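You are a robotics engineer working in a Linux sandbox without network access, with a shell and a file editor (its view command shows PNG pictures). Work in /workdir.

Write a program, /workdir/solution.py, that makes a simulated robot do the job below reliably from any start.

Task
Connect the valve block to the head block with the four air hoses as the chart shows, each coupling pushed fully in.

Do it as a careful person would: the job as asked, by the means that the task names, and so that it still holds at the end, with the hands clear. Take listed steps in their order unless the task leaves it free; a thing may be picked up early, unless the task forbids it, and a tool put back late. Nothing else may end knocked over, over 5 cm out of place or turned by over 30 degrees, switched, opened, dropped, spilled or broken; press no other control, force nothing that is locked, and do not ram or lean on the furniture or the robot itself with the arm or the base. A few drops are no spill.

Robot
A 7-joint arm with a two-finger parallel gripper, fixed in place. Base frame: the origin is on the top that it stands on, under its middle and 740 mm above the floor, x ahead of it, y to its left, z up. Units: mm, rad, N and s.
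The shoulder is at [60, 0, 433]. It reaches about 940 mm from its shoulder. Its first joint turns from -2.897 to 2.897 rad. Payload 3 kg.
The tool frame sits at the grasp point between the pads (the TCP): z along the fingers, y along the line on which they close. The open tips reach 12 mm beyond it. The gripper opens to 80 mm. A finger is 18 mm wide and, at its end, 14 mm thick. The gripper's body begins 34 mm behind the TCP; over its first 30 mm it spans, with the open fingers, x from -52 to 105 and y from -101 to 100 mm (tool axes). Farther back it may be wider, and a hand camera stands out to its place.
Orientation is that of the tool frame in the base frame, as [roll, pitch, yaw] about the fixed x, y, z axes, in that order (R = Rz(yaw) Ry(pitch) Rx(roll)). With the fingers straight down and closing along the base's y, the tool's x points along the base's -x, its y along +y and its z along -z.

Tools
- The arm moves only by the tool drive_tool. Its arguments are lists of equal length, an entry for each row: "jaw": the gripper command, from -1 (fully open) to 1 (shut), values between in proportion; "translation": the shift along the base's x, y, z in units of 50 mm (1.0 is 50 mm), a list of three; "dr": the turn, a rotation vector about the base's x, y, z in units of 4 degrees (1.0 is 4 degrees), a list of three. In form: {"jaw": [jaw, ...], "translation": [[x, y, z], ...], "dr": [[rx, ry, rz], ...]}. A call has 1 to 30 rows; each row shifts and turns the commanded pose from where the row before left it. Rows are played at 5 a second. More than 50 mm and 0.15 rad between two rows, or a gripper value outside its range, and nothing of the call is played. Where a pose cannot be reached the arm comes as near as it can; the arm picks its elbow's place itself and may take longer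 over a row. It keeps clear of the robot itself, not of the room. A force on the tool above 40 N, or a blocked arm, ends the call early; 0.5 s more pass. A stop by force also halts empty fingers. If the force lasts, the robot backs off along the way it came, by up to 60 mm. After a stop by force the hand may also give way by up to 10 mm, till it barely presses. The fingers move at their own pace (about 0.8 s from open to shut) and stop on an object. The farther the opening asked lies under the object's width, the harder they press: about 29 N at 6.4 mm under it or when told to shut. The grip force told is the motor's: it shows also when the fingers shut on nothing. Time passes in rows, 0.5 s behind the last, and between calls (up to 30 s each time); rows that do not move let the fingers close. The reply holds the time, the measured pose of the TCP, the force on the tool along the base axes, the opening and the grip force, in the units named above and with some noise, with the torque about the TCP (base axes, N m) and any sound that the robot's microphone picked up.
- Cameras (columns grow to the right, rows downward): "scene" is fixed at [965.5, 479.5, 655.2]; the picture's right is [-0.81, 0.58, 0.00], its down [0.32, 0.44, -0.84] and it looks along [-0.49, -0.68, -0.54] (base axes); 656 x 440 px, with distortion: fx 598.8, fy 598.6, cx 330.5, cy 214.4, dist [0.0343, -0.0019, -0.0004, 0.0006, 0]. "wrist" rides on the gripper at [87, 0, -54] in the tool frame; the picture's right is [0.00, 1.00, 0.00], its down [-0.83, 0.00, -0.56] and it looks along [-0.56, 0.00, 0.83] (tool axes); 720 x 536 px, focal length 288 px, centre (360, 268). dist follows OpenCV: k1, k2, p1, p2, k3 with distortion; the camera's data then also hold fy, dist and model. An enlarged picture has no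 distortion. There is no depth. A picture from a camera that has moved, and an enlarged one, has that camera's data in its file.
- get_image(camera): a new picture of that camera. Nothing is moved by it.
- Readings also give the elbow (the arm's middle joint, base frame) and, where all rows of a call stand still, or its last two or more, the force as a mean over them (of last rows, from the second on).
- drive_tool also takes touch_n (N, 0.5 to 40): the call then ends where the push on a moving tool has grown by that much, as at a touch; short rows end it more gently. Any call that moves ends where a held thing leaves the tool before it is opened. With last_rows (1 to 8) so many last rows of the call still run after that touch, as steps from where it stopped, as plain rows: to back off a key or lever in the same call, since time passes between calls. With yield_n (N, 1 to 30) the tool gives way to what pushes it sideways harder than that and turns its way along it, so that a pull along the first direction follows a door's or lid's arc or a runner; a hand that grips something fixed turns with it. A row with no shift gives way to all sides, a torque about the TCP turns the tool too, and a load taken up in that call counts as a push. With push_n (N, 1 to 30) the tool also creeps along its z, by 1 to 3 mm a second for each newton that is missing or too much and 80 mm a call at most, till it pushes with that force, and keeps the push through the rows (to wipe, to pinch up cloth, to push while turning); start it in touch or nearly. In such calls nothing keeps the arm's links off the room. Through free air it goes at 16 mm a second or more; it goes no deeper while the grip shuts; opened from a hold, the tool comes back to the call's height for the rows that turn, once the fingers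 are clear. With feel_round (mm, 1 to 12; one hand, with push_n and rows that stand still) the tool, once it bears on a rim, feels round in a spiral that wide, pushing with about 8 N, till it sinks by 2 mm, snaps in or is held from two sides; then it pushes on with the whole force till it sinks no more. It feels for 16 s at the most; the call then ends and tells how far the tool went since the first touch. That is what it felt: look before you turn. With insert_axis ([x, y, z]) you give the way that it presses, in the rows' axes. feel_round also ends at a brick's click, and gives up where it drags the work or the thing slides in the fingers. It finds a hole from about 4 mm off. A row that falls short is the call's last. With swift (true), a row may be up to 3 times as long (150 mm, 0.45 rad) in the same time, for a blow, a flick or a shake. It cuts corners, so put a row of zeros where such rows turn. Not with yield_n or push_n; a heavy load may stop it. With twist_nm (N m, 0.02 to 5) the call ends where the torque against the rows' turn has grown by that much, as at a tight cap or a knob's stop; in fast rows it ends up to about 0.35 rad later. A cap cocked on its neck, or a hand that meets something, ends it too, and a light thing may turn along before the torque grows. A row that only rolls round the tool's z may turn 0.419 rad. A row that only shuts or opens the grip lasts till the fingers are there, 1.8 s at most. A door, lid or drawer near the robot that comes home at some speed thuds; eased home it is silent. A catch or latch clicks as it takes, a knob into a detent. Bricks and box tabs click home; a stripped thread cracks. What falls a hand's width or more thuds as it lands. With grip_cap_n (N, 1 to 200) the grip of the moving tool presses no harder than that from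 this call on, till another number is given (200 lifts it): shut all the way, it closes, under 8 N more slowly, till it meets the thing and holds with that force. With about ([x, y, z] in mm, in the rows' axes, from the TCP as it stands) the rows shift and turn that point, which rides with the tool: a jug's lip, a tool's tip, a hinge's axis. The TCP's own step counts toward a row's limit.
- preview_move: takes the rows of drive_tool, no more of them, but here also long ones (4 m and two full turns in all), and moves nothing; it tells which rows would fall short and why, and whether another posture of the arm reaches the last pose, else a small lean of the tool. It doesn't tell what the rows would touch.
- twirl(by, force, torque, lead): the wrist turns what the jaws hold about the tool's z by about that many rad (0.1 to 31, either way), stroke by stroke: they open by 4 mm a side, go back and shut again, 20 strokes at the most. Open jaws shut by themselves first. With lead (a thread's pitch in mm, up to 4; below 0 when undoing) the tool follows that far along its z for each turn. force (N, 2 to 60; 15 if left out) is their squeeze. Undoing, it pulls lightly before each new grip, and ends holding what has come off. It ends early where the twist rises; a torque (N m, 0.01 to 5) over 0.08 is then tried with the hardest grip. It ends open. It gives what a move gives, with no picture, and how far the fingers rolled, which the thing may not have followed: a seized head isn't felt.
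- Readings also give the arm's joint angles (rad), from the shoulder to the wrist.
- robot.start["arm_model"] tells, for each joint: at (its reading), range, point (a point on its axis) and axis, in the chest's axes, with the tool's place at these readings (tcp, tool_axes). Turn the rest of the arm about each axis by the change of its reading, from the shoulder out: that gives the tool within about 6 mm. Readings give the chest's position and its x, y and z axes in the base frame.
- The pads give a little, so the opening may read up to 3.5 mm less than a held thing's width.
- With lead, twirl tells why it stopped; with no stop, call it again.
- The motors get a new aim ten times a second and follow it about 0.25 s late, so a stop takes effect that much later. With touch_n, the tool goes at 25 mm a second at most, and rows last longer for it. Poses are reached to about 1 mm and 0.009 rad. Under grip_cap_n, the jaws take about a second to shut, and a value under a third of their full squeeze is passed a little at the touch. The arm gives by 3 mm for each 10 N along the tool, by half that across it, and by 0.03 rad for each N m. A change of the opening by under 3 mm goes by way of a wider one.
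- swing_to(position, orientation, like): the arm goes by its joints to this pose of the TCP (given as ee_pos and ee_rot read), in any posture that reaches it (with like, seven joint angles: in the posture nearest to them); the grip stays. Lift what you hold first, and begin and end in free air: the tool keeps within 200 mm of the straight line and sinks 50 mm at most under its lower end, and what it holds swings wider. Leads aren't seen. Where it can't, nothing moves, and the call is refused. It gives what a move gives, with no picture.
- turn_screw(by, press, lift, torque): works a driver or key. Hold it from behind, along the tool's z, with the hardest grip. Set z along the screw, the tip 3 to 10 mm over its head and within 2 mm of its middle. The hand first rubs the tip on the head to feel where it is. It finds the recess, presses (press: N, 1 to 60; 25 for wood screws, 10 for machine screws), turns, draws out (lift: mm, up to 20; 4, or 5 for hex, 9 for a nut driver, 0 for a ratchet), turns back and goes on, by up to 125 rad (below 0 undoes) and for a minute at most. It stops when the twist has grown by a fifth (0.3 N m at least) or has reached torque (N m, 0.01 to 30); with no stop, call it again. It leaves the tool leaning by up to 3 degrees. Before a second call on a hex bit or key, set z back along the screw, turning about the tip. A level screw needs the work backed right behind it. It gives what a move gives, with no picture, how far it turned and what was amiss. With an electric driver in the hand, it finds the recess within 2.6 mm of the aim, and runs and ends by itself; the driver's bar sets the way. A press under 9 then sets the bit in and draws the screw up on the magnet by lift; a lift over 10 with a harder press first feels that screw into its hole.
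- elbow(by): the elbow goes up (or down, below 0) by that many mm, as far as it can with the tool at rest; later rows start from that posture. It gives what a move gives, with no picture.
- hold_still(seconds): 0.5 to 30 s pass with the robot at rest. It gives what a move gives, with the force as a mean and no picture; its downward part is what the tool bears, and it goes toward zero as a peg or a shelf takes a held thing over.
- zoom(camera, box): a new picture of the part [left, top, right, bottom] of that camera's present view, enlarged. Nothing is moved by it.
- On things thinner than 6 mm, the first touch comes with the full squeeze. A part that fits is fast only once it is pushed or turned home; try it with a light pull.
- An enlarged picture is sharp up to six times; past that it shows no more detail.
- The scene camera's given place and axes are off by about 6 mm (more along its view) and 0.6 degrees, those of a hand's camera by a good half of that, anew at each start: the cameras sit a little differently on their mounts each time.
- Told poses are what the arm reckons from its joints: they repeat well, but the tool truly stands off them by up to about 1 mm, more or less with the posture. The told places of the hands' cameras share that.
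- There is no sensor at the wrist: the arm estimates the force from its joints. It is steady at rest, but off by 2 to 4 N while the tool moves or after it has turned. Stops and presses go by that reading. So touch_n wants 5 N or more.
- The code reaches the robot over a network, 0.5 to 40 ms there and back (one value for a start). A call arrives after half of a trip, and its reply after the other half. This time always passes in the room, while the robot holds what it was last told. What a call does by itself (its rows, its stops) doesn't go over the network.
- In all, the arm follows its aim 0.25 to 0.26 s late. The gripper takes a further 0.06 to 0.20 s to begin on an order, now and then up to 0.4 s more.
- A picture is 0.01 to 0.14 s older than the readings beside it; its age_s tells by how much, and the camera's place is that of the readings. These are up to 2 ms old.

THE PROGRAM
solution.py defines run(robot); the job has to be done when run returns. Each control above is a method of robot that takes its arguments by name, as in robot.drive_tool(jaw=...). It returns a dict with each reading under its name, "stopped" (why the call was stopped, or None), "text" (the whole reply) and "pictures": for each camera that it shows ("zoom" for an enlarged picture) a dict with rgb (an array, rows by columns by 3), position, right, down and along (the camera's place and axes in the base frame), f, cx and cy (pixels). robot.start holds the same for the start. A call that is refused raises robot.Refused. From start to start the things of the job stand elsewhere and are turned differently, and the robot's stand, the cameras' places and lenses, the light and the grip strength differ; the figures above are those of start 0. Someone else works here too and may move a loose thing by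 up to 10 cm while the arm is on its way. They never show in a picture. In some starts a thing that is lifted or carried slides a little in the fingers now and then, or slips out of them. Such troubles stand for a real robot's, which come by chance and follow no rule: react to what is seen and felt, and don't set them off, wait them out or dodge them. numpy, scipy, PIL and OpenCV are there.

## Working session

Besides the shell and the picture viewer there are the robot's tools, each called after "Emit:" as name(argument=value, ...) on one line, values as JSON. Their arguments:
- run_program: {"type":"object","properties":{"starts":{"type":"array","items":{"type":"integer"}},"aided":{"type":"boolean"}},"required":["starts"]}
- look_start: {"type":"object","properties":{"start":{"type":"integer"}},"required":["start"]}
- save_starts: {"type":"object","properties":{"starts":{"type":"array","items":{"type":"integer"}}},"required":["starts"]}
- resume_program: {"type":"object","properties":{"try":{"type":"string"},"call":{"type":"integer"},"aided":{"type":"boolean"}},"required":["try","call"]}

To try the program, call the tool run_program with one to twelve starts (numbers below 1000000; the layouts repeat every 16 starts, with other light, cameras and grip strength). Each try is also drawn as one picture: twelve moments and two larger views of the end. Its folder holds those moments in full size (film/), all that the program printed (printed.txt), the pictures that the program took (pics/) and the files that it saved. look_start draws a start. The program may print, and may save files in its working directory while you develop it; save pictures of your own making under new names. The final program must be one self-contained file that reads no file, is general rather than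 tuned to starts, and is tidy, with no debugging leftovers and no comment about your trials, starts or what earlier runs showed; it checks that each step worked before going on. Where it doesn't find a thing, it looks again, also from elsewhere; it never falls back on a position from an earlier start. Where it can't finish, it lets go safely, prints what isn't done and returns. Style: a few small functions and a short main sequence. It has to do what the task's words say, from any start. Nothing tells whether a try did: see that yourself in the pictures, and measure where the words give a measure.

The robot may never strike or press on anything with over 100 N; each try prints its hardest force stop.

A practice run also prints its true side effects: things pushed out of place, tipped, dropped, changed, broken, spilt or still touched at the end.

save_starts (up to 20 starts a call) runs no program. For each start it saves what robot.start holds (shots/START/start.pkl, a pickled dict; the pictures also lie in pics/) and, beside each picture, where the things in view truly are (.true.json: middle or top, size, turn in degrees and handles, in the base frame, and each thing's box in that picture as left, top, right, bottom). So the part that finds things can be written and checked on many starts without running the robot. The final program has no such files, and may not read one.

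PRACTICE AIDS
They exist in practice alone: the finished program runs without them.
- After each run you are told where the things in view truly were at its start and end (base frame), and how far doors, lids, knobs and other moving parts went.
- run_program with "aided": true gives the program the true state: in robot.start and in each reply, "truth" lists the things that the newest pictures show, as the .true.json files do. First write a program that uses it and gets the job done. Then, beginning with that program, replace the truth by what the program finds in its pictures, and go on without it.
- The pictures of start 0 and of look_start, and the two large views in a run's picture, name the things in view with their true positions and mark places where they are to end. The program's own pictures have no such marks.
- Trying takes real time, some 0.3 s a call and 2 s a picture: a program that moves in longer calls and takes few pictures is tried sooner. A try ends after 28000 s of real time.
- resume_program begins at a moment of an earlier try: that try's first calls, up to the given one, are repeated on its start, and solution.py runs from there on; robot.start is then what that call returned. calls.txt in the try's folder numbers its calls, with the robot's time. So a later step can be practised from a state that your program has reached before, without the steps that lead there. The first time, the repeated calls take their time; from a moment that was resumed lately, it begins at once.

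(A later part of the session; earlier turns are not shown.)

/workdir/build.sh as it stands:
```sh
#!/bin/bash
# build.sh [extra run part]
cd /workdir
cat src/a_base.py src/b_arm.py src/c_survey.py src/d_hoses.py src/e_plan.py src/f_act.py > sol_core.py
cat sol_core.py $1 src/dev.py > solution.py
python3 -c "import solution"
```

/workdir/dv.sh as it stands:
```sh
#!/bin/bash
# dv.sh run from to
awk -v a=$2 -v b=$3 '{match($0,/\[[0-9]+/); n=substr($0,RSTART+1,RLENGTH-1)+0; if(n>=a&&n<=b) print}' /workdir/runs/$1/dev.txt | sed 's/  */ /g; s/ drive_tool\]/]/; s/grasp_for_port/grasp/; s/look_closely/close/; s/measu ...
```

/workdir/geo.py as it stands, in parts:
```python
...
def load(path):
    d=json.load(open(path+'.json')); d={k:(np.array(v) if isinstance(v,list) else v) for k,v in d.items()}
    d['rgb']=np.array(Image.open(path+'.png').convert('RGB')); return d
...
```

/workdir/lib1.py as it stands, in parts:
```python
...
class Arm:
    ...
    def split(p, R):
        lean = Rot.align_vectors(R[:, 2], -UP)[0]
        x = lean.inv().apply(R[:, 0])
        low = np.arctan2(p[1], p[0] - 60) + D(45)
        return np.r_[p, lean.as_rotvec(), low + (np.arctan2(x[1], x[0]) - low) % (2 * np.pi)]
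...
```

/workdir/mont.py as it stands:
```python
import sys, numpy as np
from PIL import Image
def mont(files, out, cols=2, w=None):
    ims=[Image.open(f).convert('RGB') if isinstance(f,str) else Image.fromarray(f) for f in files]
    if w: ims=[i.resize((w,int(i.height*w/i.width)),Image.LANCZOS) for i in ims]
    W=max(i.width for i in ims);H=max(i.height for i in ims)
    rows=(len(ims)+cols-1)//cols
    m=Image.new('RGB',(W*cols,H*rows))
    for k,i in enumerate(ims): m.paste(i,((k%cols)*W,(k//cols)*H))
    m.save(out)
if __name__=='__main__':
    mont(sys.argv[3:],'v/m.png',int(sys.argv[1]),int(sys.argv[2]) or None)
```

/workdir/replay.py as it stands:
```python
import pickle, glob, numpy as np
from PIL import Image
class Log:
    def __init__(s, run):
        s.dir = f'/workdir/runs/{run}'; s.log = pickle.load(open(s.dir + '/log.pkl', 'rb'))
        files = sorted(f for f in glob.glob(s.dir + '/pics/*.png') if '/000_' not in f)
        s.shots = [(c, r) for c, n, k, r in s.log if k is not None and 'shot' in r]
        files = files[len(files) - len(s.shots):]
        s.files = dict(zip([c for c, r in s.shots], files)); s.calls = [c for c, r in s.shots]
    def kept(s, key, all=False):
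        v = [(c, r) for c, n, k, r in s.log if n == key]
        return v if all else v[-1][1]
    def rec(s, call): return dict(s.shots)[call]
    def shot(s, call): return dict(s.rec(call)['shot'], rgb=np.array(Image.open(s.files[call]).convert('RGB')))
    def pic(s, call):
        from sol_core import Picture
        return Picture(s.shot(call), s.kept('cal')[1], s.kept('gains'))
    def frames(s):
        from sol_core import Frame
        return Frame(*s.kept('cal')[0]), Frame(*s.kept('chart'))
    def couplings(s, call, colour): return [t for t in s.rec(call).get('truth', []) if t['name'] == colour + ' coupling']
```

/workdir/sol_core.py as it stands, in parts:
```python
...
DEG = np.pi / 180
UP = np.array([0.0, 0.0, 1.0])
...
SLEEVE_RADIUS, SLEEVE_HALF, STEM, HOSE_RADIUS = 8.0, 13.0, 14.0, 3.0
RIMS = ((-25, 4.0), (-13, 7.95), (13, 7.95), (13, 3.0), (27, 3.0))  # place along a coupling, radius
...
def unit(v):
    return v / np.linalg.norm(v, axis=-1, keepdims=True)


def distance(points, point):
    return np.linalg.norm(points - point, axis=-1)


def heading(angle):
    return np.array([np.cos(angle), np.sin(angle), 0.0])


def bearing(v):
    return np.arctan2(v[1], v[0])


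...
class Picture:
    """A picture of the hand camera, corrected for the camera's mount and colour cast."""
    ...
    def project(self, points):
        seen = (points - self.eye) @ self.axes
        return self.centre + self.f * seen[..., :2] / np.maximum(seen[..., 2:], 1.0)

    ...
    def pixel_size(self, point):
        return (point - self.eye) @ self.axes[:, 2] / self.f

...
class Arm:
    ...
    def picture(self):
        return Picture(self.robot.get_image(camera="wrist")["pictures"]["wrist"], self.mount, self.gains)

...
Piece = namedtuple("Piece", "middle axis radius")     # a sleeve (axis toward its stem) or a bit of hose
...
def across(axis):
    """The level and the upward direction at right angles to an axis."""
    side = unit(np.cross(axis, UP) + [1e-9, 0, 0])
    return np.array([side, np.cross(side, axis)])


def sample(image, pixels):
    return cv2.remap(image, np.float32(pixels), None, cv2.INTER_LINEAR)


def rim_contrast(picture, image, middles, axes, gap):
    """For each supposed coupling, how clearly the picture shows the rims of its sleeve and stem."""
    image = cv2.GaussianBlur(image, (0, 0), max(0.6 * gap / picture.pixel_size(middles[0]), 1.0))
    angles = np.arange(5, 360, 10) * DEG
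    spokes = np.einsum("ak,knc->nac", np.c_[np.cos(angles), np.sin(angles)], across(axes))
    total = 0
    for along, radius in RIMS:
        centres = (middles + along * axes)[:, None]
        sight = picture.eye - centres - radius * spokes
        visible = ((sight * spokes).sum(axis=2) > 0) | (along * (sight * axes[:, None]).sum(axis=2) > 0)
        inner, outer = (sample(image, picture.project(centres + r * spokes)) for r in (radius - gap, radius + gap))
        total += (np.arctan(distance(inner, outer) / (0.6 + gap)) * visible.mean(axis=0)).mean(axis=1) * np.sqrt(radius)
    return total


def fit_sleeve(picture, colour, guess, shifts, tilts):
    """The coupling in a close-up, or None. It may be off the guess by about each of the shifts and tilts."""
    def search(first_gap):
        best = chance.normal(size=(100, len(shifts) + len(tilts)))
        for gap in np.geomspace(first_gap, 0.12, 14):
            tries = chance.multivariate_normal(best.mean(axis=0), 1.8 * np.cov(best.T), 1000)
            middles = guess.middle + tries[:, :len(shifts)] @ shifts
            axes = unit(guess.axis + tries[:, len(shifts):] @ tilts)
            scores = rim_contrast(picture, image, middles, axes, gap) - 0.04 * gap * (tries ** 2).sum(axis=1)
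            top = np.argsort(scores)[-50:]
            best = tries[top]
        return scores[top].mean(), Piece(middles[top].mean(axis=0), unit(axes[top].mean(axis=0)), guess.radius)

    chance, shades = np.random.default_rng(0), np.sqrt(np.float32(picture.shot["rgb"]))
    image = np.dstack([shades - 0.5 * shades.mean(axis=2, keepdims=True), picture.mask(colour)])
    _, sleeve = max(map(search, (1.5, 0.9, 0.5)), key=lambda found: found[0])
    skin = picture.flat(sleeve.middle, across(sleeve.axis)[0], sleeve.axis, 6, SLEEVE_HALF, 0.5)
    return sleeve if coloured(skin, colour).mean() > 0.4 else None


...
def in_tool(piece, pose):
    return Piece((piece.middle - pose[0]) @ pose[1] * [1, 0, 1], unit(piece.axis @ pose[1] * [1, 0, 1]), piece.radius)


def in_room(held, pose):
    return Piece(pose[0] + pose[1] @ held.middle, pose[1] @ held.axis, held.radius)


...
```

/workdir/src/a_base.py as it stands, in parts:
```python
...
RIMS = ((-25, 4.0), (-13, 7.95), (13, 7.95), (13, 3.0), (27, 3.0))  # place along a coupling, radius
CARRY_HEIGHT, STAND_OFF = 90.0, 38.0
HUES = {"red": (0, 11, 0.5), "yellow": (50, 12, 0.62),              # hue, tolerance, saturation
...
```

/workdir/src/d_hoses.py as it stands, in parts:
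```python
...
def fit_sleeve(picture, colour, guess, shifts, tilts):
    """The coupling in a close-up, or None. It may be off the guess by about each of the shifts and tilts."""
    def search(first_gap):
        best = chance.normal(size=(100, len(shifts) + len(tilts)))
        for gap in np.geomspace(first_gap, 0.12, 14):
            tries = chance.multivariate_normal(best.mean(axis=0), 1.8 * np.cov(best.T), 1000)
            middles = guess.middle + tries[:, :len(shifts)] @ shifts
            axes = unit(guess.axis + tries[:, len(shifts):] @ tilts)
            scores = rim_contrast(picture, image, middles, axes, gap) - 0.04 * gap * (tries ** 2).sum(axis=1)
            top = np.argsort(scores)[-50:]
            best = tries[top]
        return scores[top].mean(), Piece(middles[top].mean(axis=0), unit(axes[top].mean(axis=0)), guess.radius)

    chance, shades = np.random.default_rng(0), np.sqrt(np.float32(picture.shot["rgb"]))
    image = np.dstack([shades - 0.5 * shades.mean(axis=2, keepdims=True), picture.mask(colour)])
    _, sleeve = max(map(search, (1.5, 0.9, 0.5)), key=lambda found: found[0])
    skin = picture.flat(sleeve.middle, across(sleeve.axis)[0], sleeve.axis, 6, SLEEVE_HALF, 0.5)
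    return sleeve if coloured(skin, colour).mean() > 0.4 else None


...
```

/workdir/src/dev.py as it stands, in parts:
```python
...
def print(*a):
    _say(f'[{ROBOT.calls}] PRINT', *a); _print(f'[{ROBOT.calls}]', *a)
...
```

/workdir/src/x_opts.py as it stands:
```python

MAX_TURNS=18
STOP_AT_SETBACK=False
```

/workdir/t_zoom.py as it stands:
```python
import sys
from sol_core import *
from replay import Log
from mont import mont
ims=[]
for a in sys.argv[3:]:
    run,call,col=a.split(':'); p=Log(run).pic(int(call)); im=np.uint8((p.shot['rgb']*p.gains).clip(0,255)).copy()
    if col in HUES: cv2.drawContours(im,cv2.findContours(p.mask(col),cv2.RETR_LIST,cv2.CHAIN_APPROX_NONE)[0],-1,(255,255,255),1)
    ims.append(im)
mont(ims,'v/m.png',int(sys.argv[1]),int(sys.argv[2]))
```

View /workdir/v/m.png

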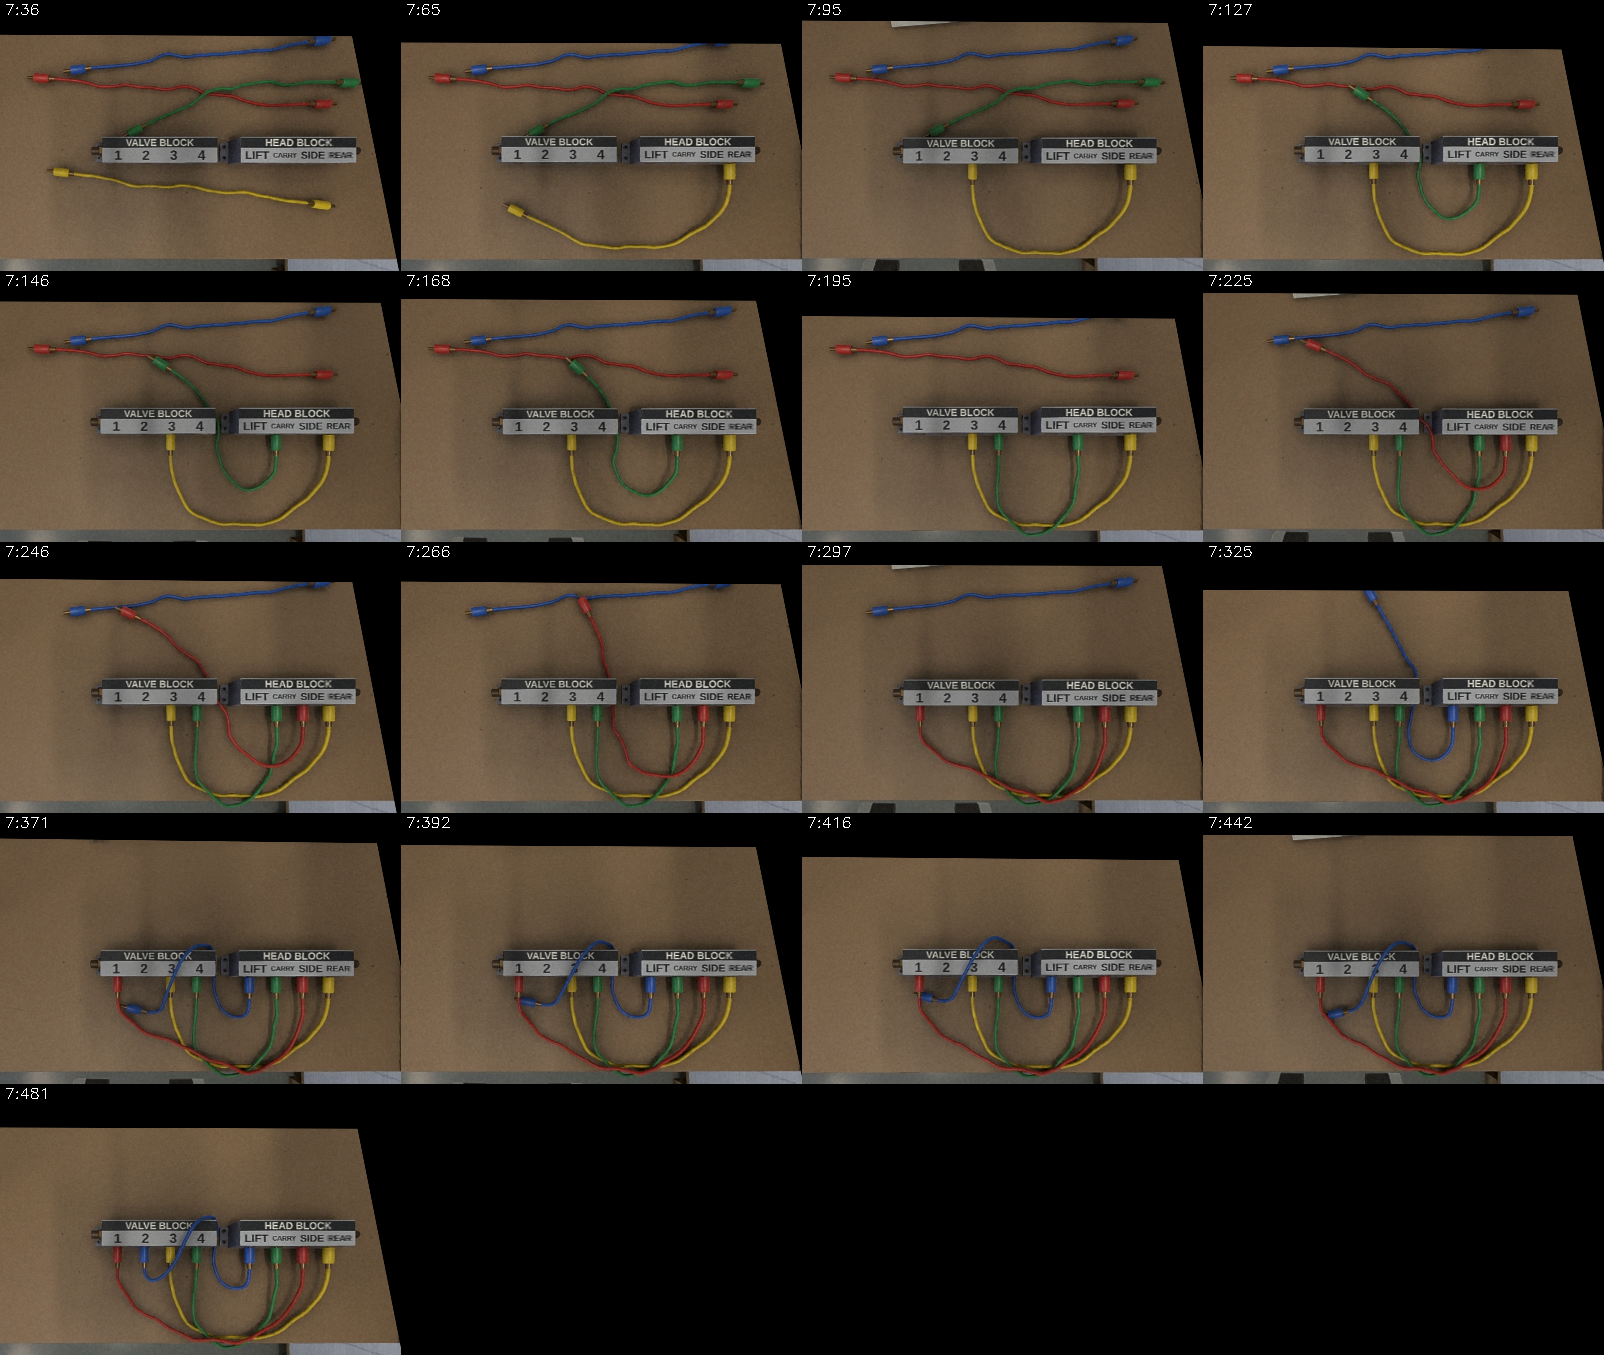

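View /workdir/start0/pics/000_scene.png

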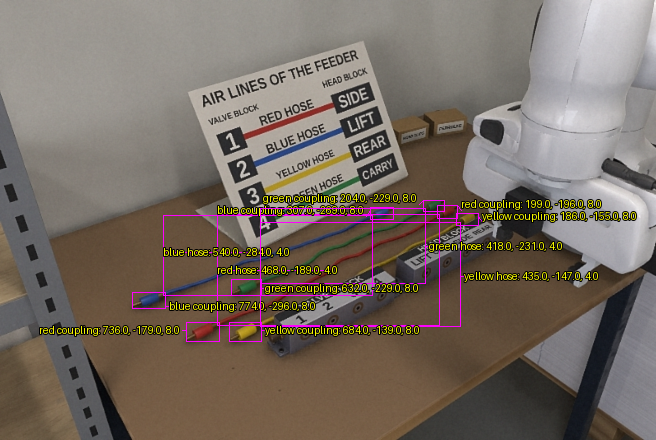

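```bash
cd /workdir && python3 t_zoom.py 4 400 012_start7:41:no 012_start7:49:no 012_start7:330:no 012_start7:338:no 012_start7:397:no 012_start7:457:no 012_start7:200:no 012_start7:208:no 012_start2:126:no 012_start2:134:no 012_start5:162:no 012_start11:388:no
```

```text
(no output)
```

View /workdir/v/m.png

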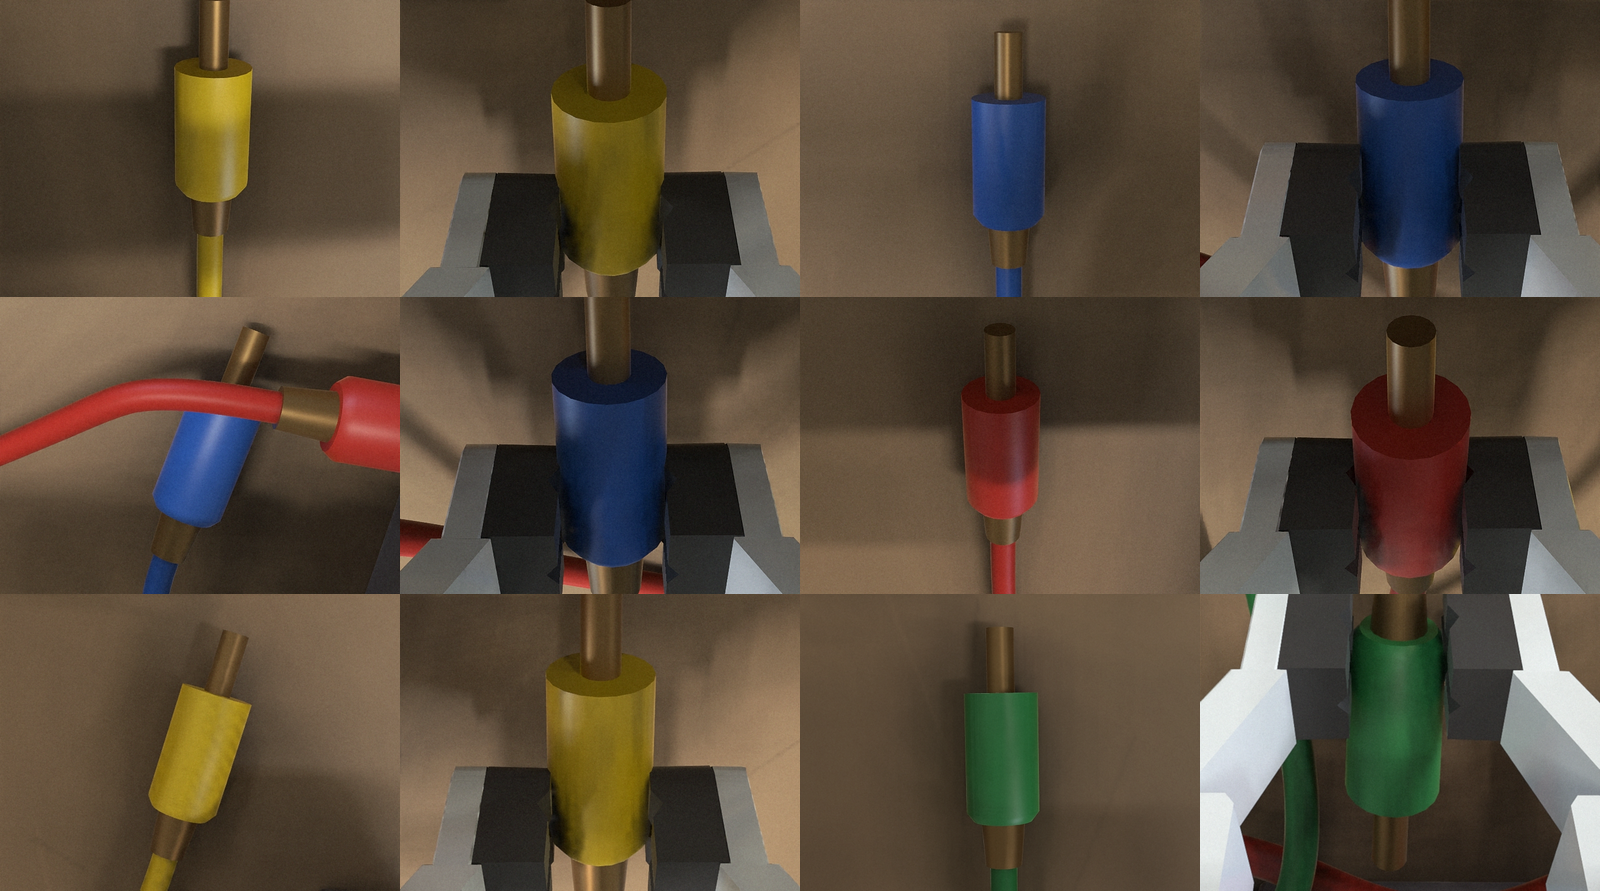

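```bash
cd /workdir && cat > mkset.py <<'EOF'
# collects zoom pictures with truth into fitset.pkl
import sys,re,pickle,os
from sol_core import *
from replay import Log
S=pickle.load(open('fitset.pkl','rb')) if os.path.exists('fitset.pkl') else {}
for run in sys.argv[1:]:
    L=Log(run); b=L.frames()[0]; txt=open(L.dir+'/dev.txt').read()
    hs={int(c):float(h) for c,h in re.findall(r'\[(\d+)\] look_closely: \S+ h(\d+)',txt)}
    holds=dict(L.kept('hold',True))
    for c,n,k,r in L.log:
        if n!='zoom' or not r.get('truth') or (c not in hs and c not in holds): continue
        prev=[x for x in L.log if x[0]<c and x[1]=='drive_tool'][-1][3]
        pose=np.array(prev['ee_pos']),Rotation.from_euler('xyz',prev['ee_rot']).as_matrix()
        hand=c in holds
        T=min((t for t in r['truth'] if 'coupling' in t['name']),key=lambda t:distance(pose[0]+pose[1][:,2]*(5 if hand else 60),t['centre'])); col=T['name'].split()[0]
        h=bearing(pose[1]@holds[c][1][1]) if hand else hs[c]*DEG+b.angle
        p=(T['tilt']-90)*DEG; ax=heading(h)*np.cos(p)+UP*np.sin(p)
        S[f'{run}:{c}']=dict(hand=hand,col=col,pose=pose,mid=np.array(T['centre'])-ax,ax=ax,shot=L.shot(c),mount=L.kept('cal')[1],gains=L.kept('gains'))
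pickle.dump(S,open('fitset.pkl','wb')); print(len(S))
EOF
python3 mkset.py 012_start0 012_start1 012_start2 012_start5 012_start7 012_start11
cat > t_fit2.py <<'EOF'
import sys,time,pickle
from multiprocessing import Pool
import sol_core
from sol_core import *
from mont import mont
cv2.setNumThreads(1)
S=pickle.load(open('fitset.pkl','rb'))
def one(key):
    d=S[key]; p=Picture(d['shot'],d['mount'],d['gains']); pose=d['pose']; rg=np.random.default_rng(int(key.split(':')[1])); out=[]
    for i in range(2):
        if d['hand']:
            g=in_room(in_tool(Piece(d['mid']+rg.normal(size=3)*2.5,unit(d['ax']+rg.normal(size=3)*.15),8),pose),pose)
            s=fit_sleeve(p,d['col'],g,(pose[1]*[3,.6,2]).T,np.array([0.15*np.cross(g.axis,pose[1][:,1]),.015*pose[1][:,1]]))
        else:
            g=Piece(d['mid']+rg.normal(size=3)*2.2,unit(d['ax']+rg.normal(size=3)*[.05,.05,.12]),8)
            s=fit_sleeve(p,d['col'],g,2.5*np.eye(3),np.array([[0.08],[0.15]])*across(g.axis))
        out.append(None if not s else np.r_[(s.middle-d['mid'])@pose[1],(np.arcsin(s.axis[2])-np.arcsin(d['ax'][2]))/DEG,getattr(sol_core,'LAST',0)])
    return key,out,s
if __name__=='__main__':
    keys=[k for k in S if not sys.argv[1:] or any(k.endswith(a) or k.startswith(a+':') for a in sys.argv[1:])]
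    t=time.time(); R=Pool(2).map(one,keys); print('time each',(time.time()-t)/len(keys))
    ims=[]; E={True:[],False:[]}
    for key,out,s in R:
        d=S[key]; bad=[o is None or abs(o[:3]).max()>2 or abs(o[3])>3 for o in out]
        E[d['hand']]+=[o for o,b in zip(out,bad) if not b]
        if any(bad) or len(keys)<13:
            h=in_tool(Piece(d['mid'],d['ax'],8),d['pose'])
            print(key[9:],d['col'][0],'hand' if d['hand'] else 'over','rel %.0f'%(np.arctan2(h.axis[2],h.axis[0])/DEG),*[None if o is None else o.round(1) for o in out])
            p=Picture(d['shot'],d['mount'],d['gains']); im=p.shot['rgb'].copy(); a=np.arange(0,360,10)*DEG
            for al,ra in RIMS if s else []:
                for q in p.project(s.middle+al*s.axis+ra*np.c_[np.cos(a),np.sin(a)]@across(s.axis)): cv2.circle(im,tuple(q.round().astype(int).tolist()),2,(0,255,255),-1)
            im=im[:,160:560].copy(); cv2.putText(im,key[9:],(4,30),0,1,(255,255,255),2); ims.append(im)
    for h in E:
        if E[h]: print('hand' if h else 'over',len(E[h]),'mean',np.mean(E[h],0).round(2),'sd',np.std(E[h],0).round(2),'minq',np.sort(np.array(E[h])[:,4])[:5].round(2))
    if ims: mont(ims[:18],'v/m.png',min(6,len(ims)),250)
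EOF
python3 - <<'EOF'
import re
s=open('/workdir/src/d_hoses.py').read()
a=s.index('def rim_contrast'); b=s.index('def fit_sleeve')
s=s[:a]+'''def outlines(eye, middles, axes):
    """The rims and flanks of supposed couplings as seen from the eye: points, tangents and weights."""
    angles = np.arange(7.5, 360, 15) * DEG
    spokes = np.einsum("ak,knc->nac", np.c_[np.cos(angles), np.sin(angles)], across(axes))
    middles, axes = middles[:, None], axes[:, None]
    for along, radius in RIMS:
        points = middles + along * axes + radius * spokes
        visible = (((eye - points) * spokes).sum(axis=2) > 0) | (along * ((eye - points) * axes).sum(axis=2) > 0)
        yield points, np.roll(spokes, len(angles) // 4, axis=1), visible.mean(axis=0) * np.sqrt(radius)
    flank = SLEEVE_RADIUS * unit(np.cross(axes, eye - middles))
    for side in (-1, 1):
        yield middles + np.linspace(-11, 11, 8)[:, None] * axes + side * flank, axes.repeat(8, axis=1), np.full(8, 3)


def outline_contrast(picture, image, middles, axes, gap):
    """For each supposed coupling, how clearly the picture shows its outlines, from 0 to 1."""
    image = cv2.GaussianBlur(image, (0, 0), max(0.6 * gap / picture.pixel_size(middles[0]), 1.0))
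    points, tangents, weights = map(np.hstack, zip(*outlines(picture.eye, middles, axes)))
    aside = gap * unit(np.cross(tangents, picture.eye - points))
    step = distance(sample(image, picture.project(points + aside)), sample(image, picture.project(points - aside)))
    return np.average(np.arctan(step / (0.6 + gap)), axis=1, weights=weights) / (90 * DEG)


'''+s[b:]
s=s.replace("rim_contrast(picture, image, middles, axes, gap) - 0.04 * gap","outline_contrast(picture, image, middles, axes, gap) - 0.003 * gap")
s=s.replace("    _, sleeve = max(map(search","    global LAST\n    LAST, sleeve = max(map(search")
open('/workdir/src/d_hoses.py','w').write(s)
EOF
./build.sh src/x_opts.py && OMP_NUM_THREADS=1 timeout 560 python3 t_fit2.py
```

```text
122
time each 1.7451133982079927
0:236 g over rel 28 [-1.3 -0.4  1.5 -4.   0.5] [-1.3 -0.4  1.6 -4.   0.5]
0:244 g hand rel 29 [-1.1  0.  -0.2 -0.1  0.4] [-3.2  0.1  1.  -3.4  0.4]
0:251 g hand rel 29 [ -4.2  -0.6   2.  -17.2   0.5] [-4.  -0.4 -0.4 17.9  0.4]
0:259 g hand rel 30 [ -8.1  -0.1   3.  -12.    0.3] [  1.4   0.3  -1.  -16.2   0.5]
2:134 y hand rel 18 [-1.2  0.4 -0.9 -3.1  0.3] [-2.5  0.6  4.2  2.6  0.4]
2:142 y hand rel 45 [-0.8  0.6  2.4  3.6  0.5] [-0.2  0.6  1.8  2.8  0.5]
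2:149 y hand rel 47 [-1.1  1.   2.7  6.1  0.4] [-1.2  1.1  2.7  6.2  0.4]
2:455 b hand rel 29 [-2.9  0.9  1.5 -9.9  0.5] [ -2.9   0.9   1.5 -10.    0.5]
2:463 b hand rel 57 [-2.6  0.5  4.9 12.2  0.3] [  0.2   0.6  -0.2 -30.4   0.3]
5:170 g hand rel 29 [ 0.7 -1.  -1.9 -1.2  0.4] [ 0.7 -1.  -2.  -1.5  0.4]
5:177 g hand rel 35 [-1.2 -0.9 -2.7 -9.1  0.4] [ -0.8  -0.9  -3.4 -10.7   0.4]
7:338 b hand rel 20 [-4.3  1.   3.3  1.4  0.4] [-3.7  0.9  2.5  0.6  0.4]
7:345 b hand rel 55 [ 4.1  0.9 -3.7 12.2  0.5] [ 4.   0.9 -3.6 12.5  0.5]
7:353 b hand rel 51 [ 5.5  0.5 -5.1  7.1  0.4] [-3.7  0.1  3.9  3.2  0.4]
7:397 b over rel 23 [-2.9 -0.8  1.   8.9  0.4] [-3.8 -1.7 -4.1 -8.5  0.4]
7:421 b over rel 43 [-4.9 -0.4  3.8 14.2  0.4] [-4.9 -0.4  3.9 14.2  0.4]
7:447 b over rel 15 [ 0.4 -0.4 -2.2  6.5  0.4] [ -0.9   0.5  -8.  -13.8   0.5]
11:388 g hand rel -153 [ -3.2   0.9  -2.  -17.8   0.3] [ -3.9   1.   -1.7 -17.7   0.3]
11:396 g hand rel -158 [ -7.8   0.9   0.6 -18.2   0.4] [ -7.    0.9   0.1 -18.6   0.4]
11:404 g hand rel -166 [ -0.2   0.6  -3.3 -14.2   0.3] [ -0.5   0.6  -3.1 -14.    0.3]
hand 105 mean [ 0.12  0.06 -0.23  0.08  0.6 ] sd [0.78 0.64 0.45 0.46 0.07] minq [0.38 0.41 0.43 0.43 0.47]
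over 102 mean [ 0.17  0.23 -0.6  -0.1   0.57] sd [0.62 0.75 0.35 0.53 0.04] minq [0.45 0.45 0.47 0.47 0.48]
```

View /workdir/v/m.png

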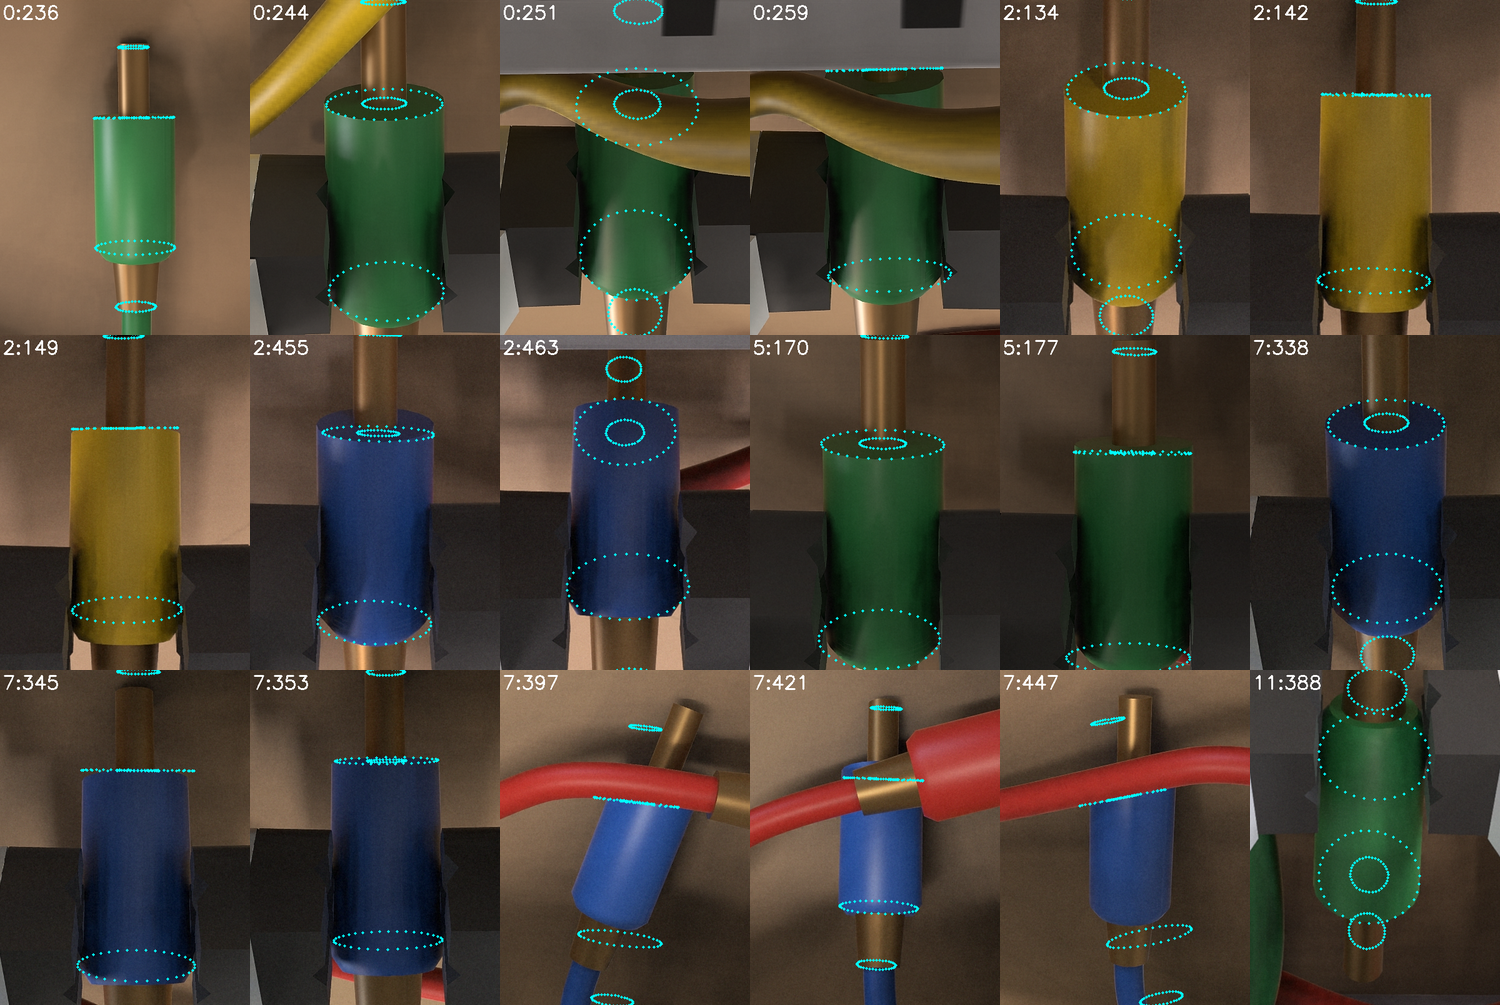

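```bash
cd /workdir && python3 - <<'EOF'
s=open('/workdir/src/d_hoses.py').read()
a=s.index('def outlines'); b=s.index('def fit_sleeve')
s=s[:a]+'''def outlines(eye, middles, axes):
    """The rims and flanks of supposed couplings as seen from the eye: points, tangents and weights."""
    angles = np.arange(9, 360, 18) * DEG
    spokes = np.einsum("ak,knc->nac", np.c_[np.cos(angles), np.sin(angles)], across(axes))
    middles, axes = middles[:, None], axes[:, None]
    endwise, sidewise = ((eye - middles) * axes).sum(axis=2), ((eye - middles) * spokes).sum(axis=2)
    for along, radius, *slopes in RIMS:
        facing = [(endwise - along) * np.sin(slope * DEG) + (sidewise - radius) * np.cos(slope * DEG) for slope in slopes]
        visible = np.where(np.minimum(*facing) > 0, np.minimum(np.minimum(*facing) / 20, 0.6), np.maximum(*facing) > 0)
        yield middles + along * axes + radius * spokes, np.roll(spokes, 5, axis=1), visible * np.sqrt(radius)
    flank = unit(np.cross(axes, eye - middles))
    for side, (along, radius) in product((-1, 1), FLANKS):
        yield middles + along * axes + side * radius * flank, axes, np.full_like(endwise, np.sqrt(radius))


def outline_contrast(picture, image, middles, axes, gap):
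    """For each supposed coupling, how clearly the picture shows its outlines."""
    image = cv2.GaussianBlur(image, (0, 0), max(0.6 * gap / picture.pixel_size(middles[0]), 1.0))
    points, tangents, weights = map(np.hstack, zip(*outlines(picture.eye, middles, axes)))
    aside = gap * unit(np.cross(tangents, picture.eye - points))
    step = distance(sample(image, picture.project(points + aside)), sample(image, picture.project(points - aside)))
    return np.mean((np.arctan(step / (0.6 + gap)) - 0.3) * weights, axis=1)


'''+s[b:]
s=s.replace("- 0.003 * gap","- 0.005 * gap")
open('/workdir/src/d_hoses.py','w').write(s)
s=open('/workdir/src/a_base.py').read()
a=s.index('RIMS ='); b=s.index('CARRY_HEIGHT')
s=s[:a]+'''RIMS = ((-25, 4, -90, -5), (-15, 6, -90, -45), (-13, 8, -45, 0),    # place along a coupling, radius,
        (13, 8, 0, 90), (27, 3, 0, 90))                             # slopes of the faces that meet there
FLANKS = [(along, 8 if along < 13 else 3) for along in range(-12, 27, 3)]
'''+s[b:]
open('/workdir/src/a_base.py','w').write(s)
EOF
sed -i 's/for al,ra in RIMS/for al,ra,*_ in RIMS/' t_fit2.py; sed -i 's/o.round(1) for o in out/(o*[1,1,1,1,10]).round(1) for o in out/' t_fit2.py
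./build.sh src/x_opts.py && OMP_NUM_THREADS=1 timeout 560 python3 t_fit2.py
```

```text
time each 1.4661553922246715
0:244 g hand rel 29 [-3.3  0.1  1.2 -3.6  5.5] [-2.8  0.1  0.7 -3.5  5.4]
0:251 g hand rel 29 [-4.4 -0.5 -0.2 17.7  5.1] [-4.3 -0.5 -0.2 17.5  5.1]
0:259 g hand rel 30 [-0.6  0.2 -1.9 20.   3.9] [-0.6  0.2 -1.9 20.   3.9]
2:134 y hand rel 18 [-0.3  0.5  2.2 17.2  5.8] [-0.5  0.5  2.4 17.1  5.9]
2:149 y hand rel 47 [ 0.6  0.9  0.  12.4  7.3] [ 0.6  0.9 -0.1 12.3  7.2]
2:455 b hand rel 29 [-4.3  0.9  3.3 -7.7  6.1] [-4.4  0.9  3.4 -7.6  6.2]
2:463 b hand rel 57 [-1.5  0.5  1.3 -8.4  5.6] [-0.4  0.5  0.6 -5.6  6.1]
7:338 b hand rel 20 [-3.9  0.9  3.3 16.   5.9] [-3.1  0.9  2.6 16.5  5.3]
7:353 b hand rel 51 [-1.5  0.1  0.9 15.9  7.3] [-0.8  0.2  0.1  6.5  7.2]
7:397 b over rel 23 [ 0.4 -0.4 -1.6  3.9  7.2] [ 0.4 -0.4 -1.6  3.9  7.2]
7:447 b over rel 15 [ 1.3 -0.3 -2.8  5.7  6.4] [ 1.  -0.3 -2.   3.   6.8]
7:457 b hand rel 14 [-3.8  0.5  0.5  7.9  6.3] [-4.7  0.5  1.4  6.6  6.1]
11:404 g hand rel -166 [-3.3  0.5 -0.  -0.7  5. ] [-3.3  0.5 -0.  -0.7  5. ]
hand 112 mean [-0.04  0.07 -0.17 -0.08  0.95] sd [0.81 0.65 0.53 0.42 0.18] minq [0.48 0.48 0.5  0.5  0.5 ]
over 106 mean [ 0.04  0.2  -0.45 -0.08  0.94] sd [0.6  0.75 0.39 0.43 0.09] minq [0.7  0.7  0.74 0.74 0.76]
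```

View /workdir/v/m.png

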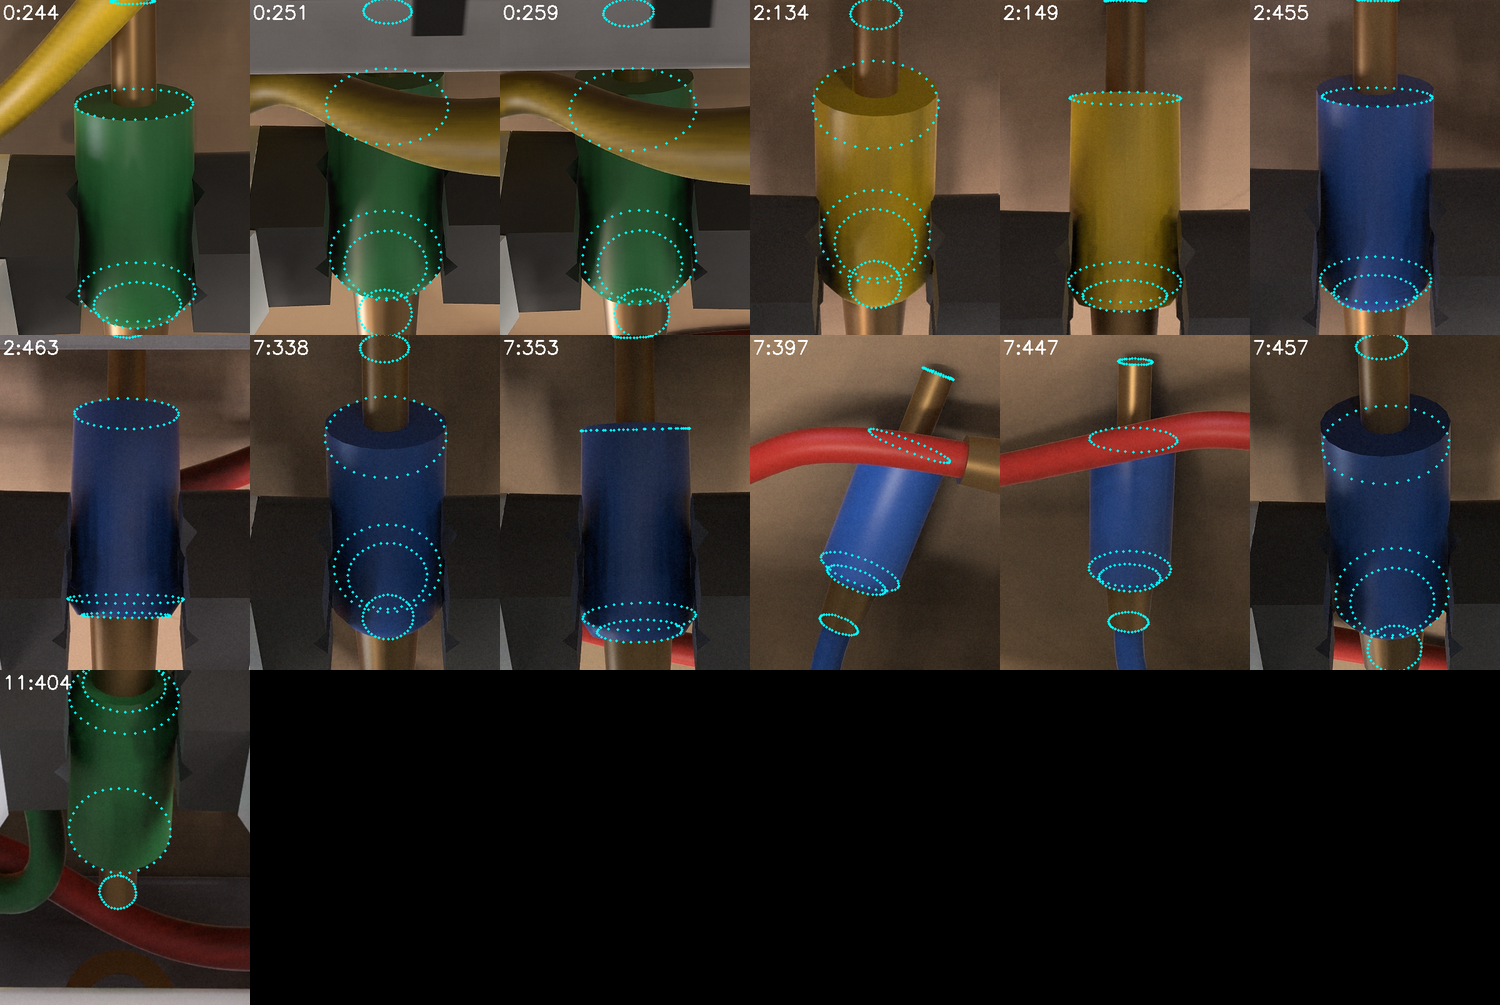

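```bash
cd /workdir && cat > t_fit3.py <<'EOF'
import sys,pickle
import sol_core
from sol_core import *
S=pickle.load(open('fitset.pkl','rb'))
for key in [k for k in S if any(k.endswith(a) for a in sys.argv[1:])]:
    d=S[key]; p=Picture(d['shot'],d['mount'],d['gains']); pose=d['pose']; g=Piece(d['mid'],d['ax'],8)
    s=fit_sleeve(p,d['col'],g,(pose[1]*[.7,.6,.7]).T,np.array([0.015*np.cross(g.axis,pose[1][:,1]),.015*pose[1][:,1]]))
    print(key,np.r_[(s.middle-d['mid'])@pose[1],(np.arcsin(s.axis[2])-np.arcsin(d['ax'][2]))/DEG,sol_core.LAST*10].round(1), p.shot['rgb'].shape)
EOF
python3 t_fit3.py t0:244 t2:134 t2:455 t7:338 t7:457 t11:404 t7:208 t7:49
```

```text
012_start0:244 [-1.1  0.1 -0.3 -0.8  5.5] (536, 720, 3)
012_start2:134 [ 0.6  0.5  0.3 -1.2  6.1] (536, 720, 3)
012_start2:455 [ 0.7  0.7  0.4 -0.4  5.9] (536, 720, 3)
012_start7:49 [-0.6  0.1 -0.6  0.4  8.1] (536, 720, 3)
012_start7:208 [-0.7  0.1 -0.7  0.1 10.9] (536, 720, 3)
012_start7:338 [-0.7  0.8 -0.6 -0.5  6. ] (536, 720, 3)
012_start7:457 [-0.9  0.3 -0.1  0.   7.1] (536, 720, 3)
012_start11:404 [-1.4  0.5 -0.8 -0.1  5.3] (536, 720, 3)
```

```bash
cd /workdir && python3 - <<'EOF'
s=open('/workdir/src/d_hoses.py').read()
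s=s.replace('''    def search(first_gap):
        best = chance.normal(size=(100, len(shifts) + len(tilts)))
        for gap in np.geomspace(first_gap, 0.12, 14):
            tries = chance.multivariate_normal(best.mean(axis=0), 1.8 * np.cov(best.T), 1000)''','''    def search(first_gap, pitch):
        best = chance.normal(size=(100, len(shifts) + len(tilts)))
        best[:, -1] = pitch + 0.3 * best[:, -1]
        for gap in np.geomspace(first_gap, 0.12, 13):
            tries = chance.multivariate_normal(best.mean(axis=0), 1.8 * np.cov(best.T), 600)''')
s=s.replace("np.argsort(scores)[-50:]","np.argsort(scores)[-30:]")
s=s.replace("map(search, (1.5, 0.9, 0.5))","map(search, (1.5, 0.5, 0.7, 0.7, 0.9, 0.9), (0, 0, -1, 1, -2, 2))")
open('/workdir/src/d_hoses.py','w').write(s)
s=open('/workdir/t_fit2.py').read()
s=s.replace("np.array([0.15*np.cross(g.axis,pose[1][:,1]),.015*pose[1][:,1]])","np.array([.015*pose[1][:,1],0.15*np.cross(g.axis,pose[1][:,1])])")
open('/workdir/t_fit2.py','w').write(s)
EOF
./build.sh src/x_opts.py && OMP_NUM_THREADS=1 timeout 560 python3 t_fit2.py
```

```text
time each 1.716413368944262
0:244 g hand rel 29 [-2.8  0.1  0.7 -3.   5.3] [-3.   0.1  0.8 -3.6  5.9]
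0:251 g hand rel 29 [-4.3 -0.4 -0.2 17.5  4.8] [-4.4 -0.5 -0.2 17.6  5.2]
0:259 g hand rel 30 [-0.5  0.1 -2.  20.   3.7] [-3.6  0.3 -2.2 -8.7  3.8]
2:455 b hand rel 29 [-4.5  0.5  3.5 -8.6  6.2] [-4.4  0.9  3.4 -7.8  6.2]
2:463 b hand rel 57 [-0.5  0.5  0.6 -5.8  6.1] [-0.8  0.5  0.8 -6.6  5.8]
5:177 g hand rel 35 [-0.9 -0.7 -1.2 -0.2  4.8] [ 0.7 -0.8 -2.2  2.2  3.9]
7:338 b hand rel 20 [-3.6  0.9  3.1 16.1  5.7] [-3.5  0.9  3.1 16.2  5.5]
7:397 b over rel 23 [ 0.4 -0.4 -1.6  3.9  7.2] [ 0.4 -0.4 -1.6  3.9  7.2]
7:457 b hand rel 14 [-3.1  0.4 -0.   8.9  6.4] [-4.   0.5  0.8  7.6  6.3]
hand 119 mean [-0.04  0.1  -0.16 -0.11  0.94] sd [0.81 0.64 0.5  0.42 0.18] minq [0.48 0.49 0.5  0.51 0.54]
over 108 mean [ 0.05  0.19 -0.46 -0.05  0.94] sd [0.6  0.74 0.4  0.49 0.1 ] minq [0.69 0.7  0.7  0.7  0.74]
```

```bash
cd /workdir && ./dv.sh 012_start1 200 400 140 | head -30; grep -n "REACH" runs/012_start0/dev.txt | head -4 | cut -c1-200; cat kin.py
```

```text
 [202] went: [0.1, -9.1, -0.1]; heard: snap sank
[215] over: r | y | g | b -168,-188,8 h181 p1, 300,-173,9 h4 p5 chart [18. -237.]
[215] grasp: blue 4 none
[216] clearing_move: [168. -178. 13.] by [-0. 80. 0.]
[236] over: r | y | g | b -153,-192,8 h191 p1, 285,-35,9 h29 p3 chart [18. -237.]
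[236] grasp: blue 4 none
[237] clearing_move: [-78. -174. 16.] by [-140. 20. 0.]
[256] over: r | y | g | b -271,-182,9 h208 p5, 176,-54,8 h9 p1 chart [18. -237.]
[257] grasp: blue 4 [6.3 5.1] -15.5 open 27.0
[262] close: -268,-181,8 h209 p0 err [-1.3 0.8 0.2] 0 tilt 90
[263] grasp: blue 4 [4.8 5.9] -0.0 open 33.0
[270] hold: [4.5 5.6] 0.3 truth [5.9 0.5 5.8] tilt 90
 [272] went: [-0.1, -9.8, 0.2]; heard: snap sank
 [277] REACH: row 2 (row 2: joint 6, 7 at its end (1 is at the shoulder); short by 8.0 mm and 0.0 rad)
 [278] REACH: row 1 (row 1: joint 6, 7 at its end (1 is at the shoulder); short by 30.0 mm and 0.035 rad)
[278] PRINT Trying again: a pose is out of reach
 [281] REACH: row 2 (row 2: joint 6, 7 at its end (1 is at the shoulder); short by 19.0 mm and 0.0 rad)
 [282] REACH: row 1 (row 1: joint 6, 7 at its end (1 is at the shoulder); short by 31.0 mm and 0.035 rad)
[282] PRINT Trying again: a pose is out of reach
 [285] REACH: row 2 (row 2: joint 6, 7 at its end (1 is at the shoulder); short by 12.0 mm and 0.017 rad)
 [286] REACH: row 1 (row 1: joint 6, 7 at its end (1 is at the shoulder); short by 30.0 mm and 0.035 rad)
[286] PRINT Trying again: a pose is out of reach
 [289] REACH: row 2 (row 2: joint 6, 7 at its end (1 is at the shoulder); short by 20.0 mm and 0.017 rad)
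 [290] REACH: row 1 (row 1: joint 6, 7 at its end (1 is at the shoulder); short by 32.0 mm and 0.052 rad)
[290] PRINT Trying again: a pose is out of reach
 [293] REACH: row 2 (row 2: joint 6, 7 at its end (1 is at the shoulder); short by 9.0 mm and 0.0 rad)
 [294] REACH: row 1 (row 1: joint 6, 7 at its end (1 is at the shoulder); short by 32.0 mm and 0.035 rad)
[294] PRINT Trying again: a pose is out of reach
 [298] REACH: row 1 (row 1: joint 6, 7 at its end (1 is at the shoulder); short by 38.0 mm and 0.052 rad)
[298] PRINT Trying again: a pose is out of reach
65:   [332 drive_tool] REACH: row 3 (row 3: joint 5, 6 at its end (1 is at the shoulder); short by 38.0 mm and 0.087 rad)
67:   [336 drive_tool] REACH: row 1 (row 1: joint 5, 6 at its end (1 is at the shoulder); short by 32.0 mm and 0.07 rad)
69:   [340 drive_tool] REACH: row 1 (row 1: joint 5, 6 at its end (1 is at the shoulder); short by 34.0 mm and 0.087 rad)
71:   [344 drive_tool] REACH: row 1 (row 1: joint 5, 6 at its end (1 is at the shoulder); short by 33.0 mm and 0.07 rad)
import numpy as np, pickle
from scipy.spatial.transform import Rotation as Rot
from scipy.optimize import least_squares
m=pickle.load(open('/workdir/shots/0/start.pkl','rb'))['arm_model']
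AT=np.array(m['at']);PT=np.array(m['point'])+[0,0,433];AX=np.array(m['axis']);AX/=np.linalg.norm(AX,axis=1)[:,None];RG=np.array(m['range'])
def fk(q):
    R=np.eye(3);t=np.zeros(3);pts=[];ax=[]
    for i in range(7):
        p=R@PT[i]+t;a=R@AX[i];pts.append(p);ax.append(a)
        Q=Rot.from_rotvec(a*(q[i]-AT[i])).as_matrix()
        R=Q@R;t=Q@(t-p)+p
    return R@(np.array(m['tcp'])+[0,0,433])+t,R@np.array(m['tool_axes']).T,np.array(pts),np.array(ax)
def ik(p,R,q0=None,w3=0.5):
    if q0 is None:
        b=np.arctan2(p[1],p[0]-60);psi=(np.arctan2(R[1,0],R[0,0])-b-0.785)%(2*np.pi)+0.785
        q0=np.clip([b,0.5,0,2.4,0,0.2,np.pi-psi],RG[:,0]+.01,RG[:,1]-.01)
    def f(q):
        x,Q,_,_=fk(q);return np.r_[x-p,200*Rot.from_matrix(Q@R.T).as_rotvec(),w3*q[2]]
    s=least_squares(f,q0,bounds=(RG[:,0],RG[:,1]),max_nfev=60)
    return s.x,np.linalg.norm(s.fun[:6])
```

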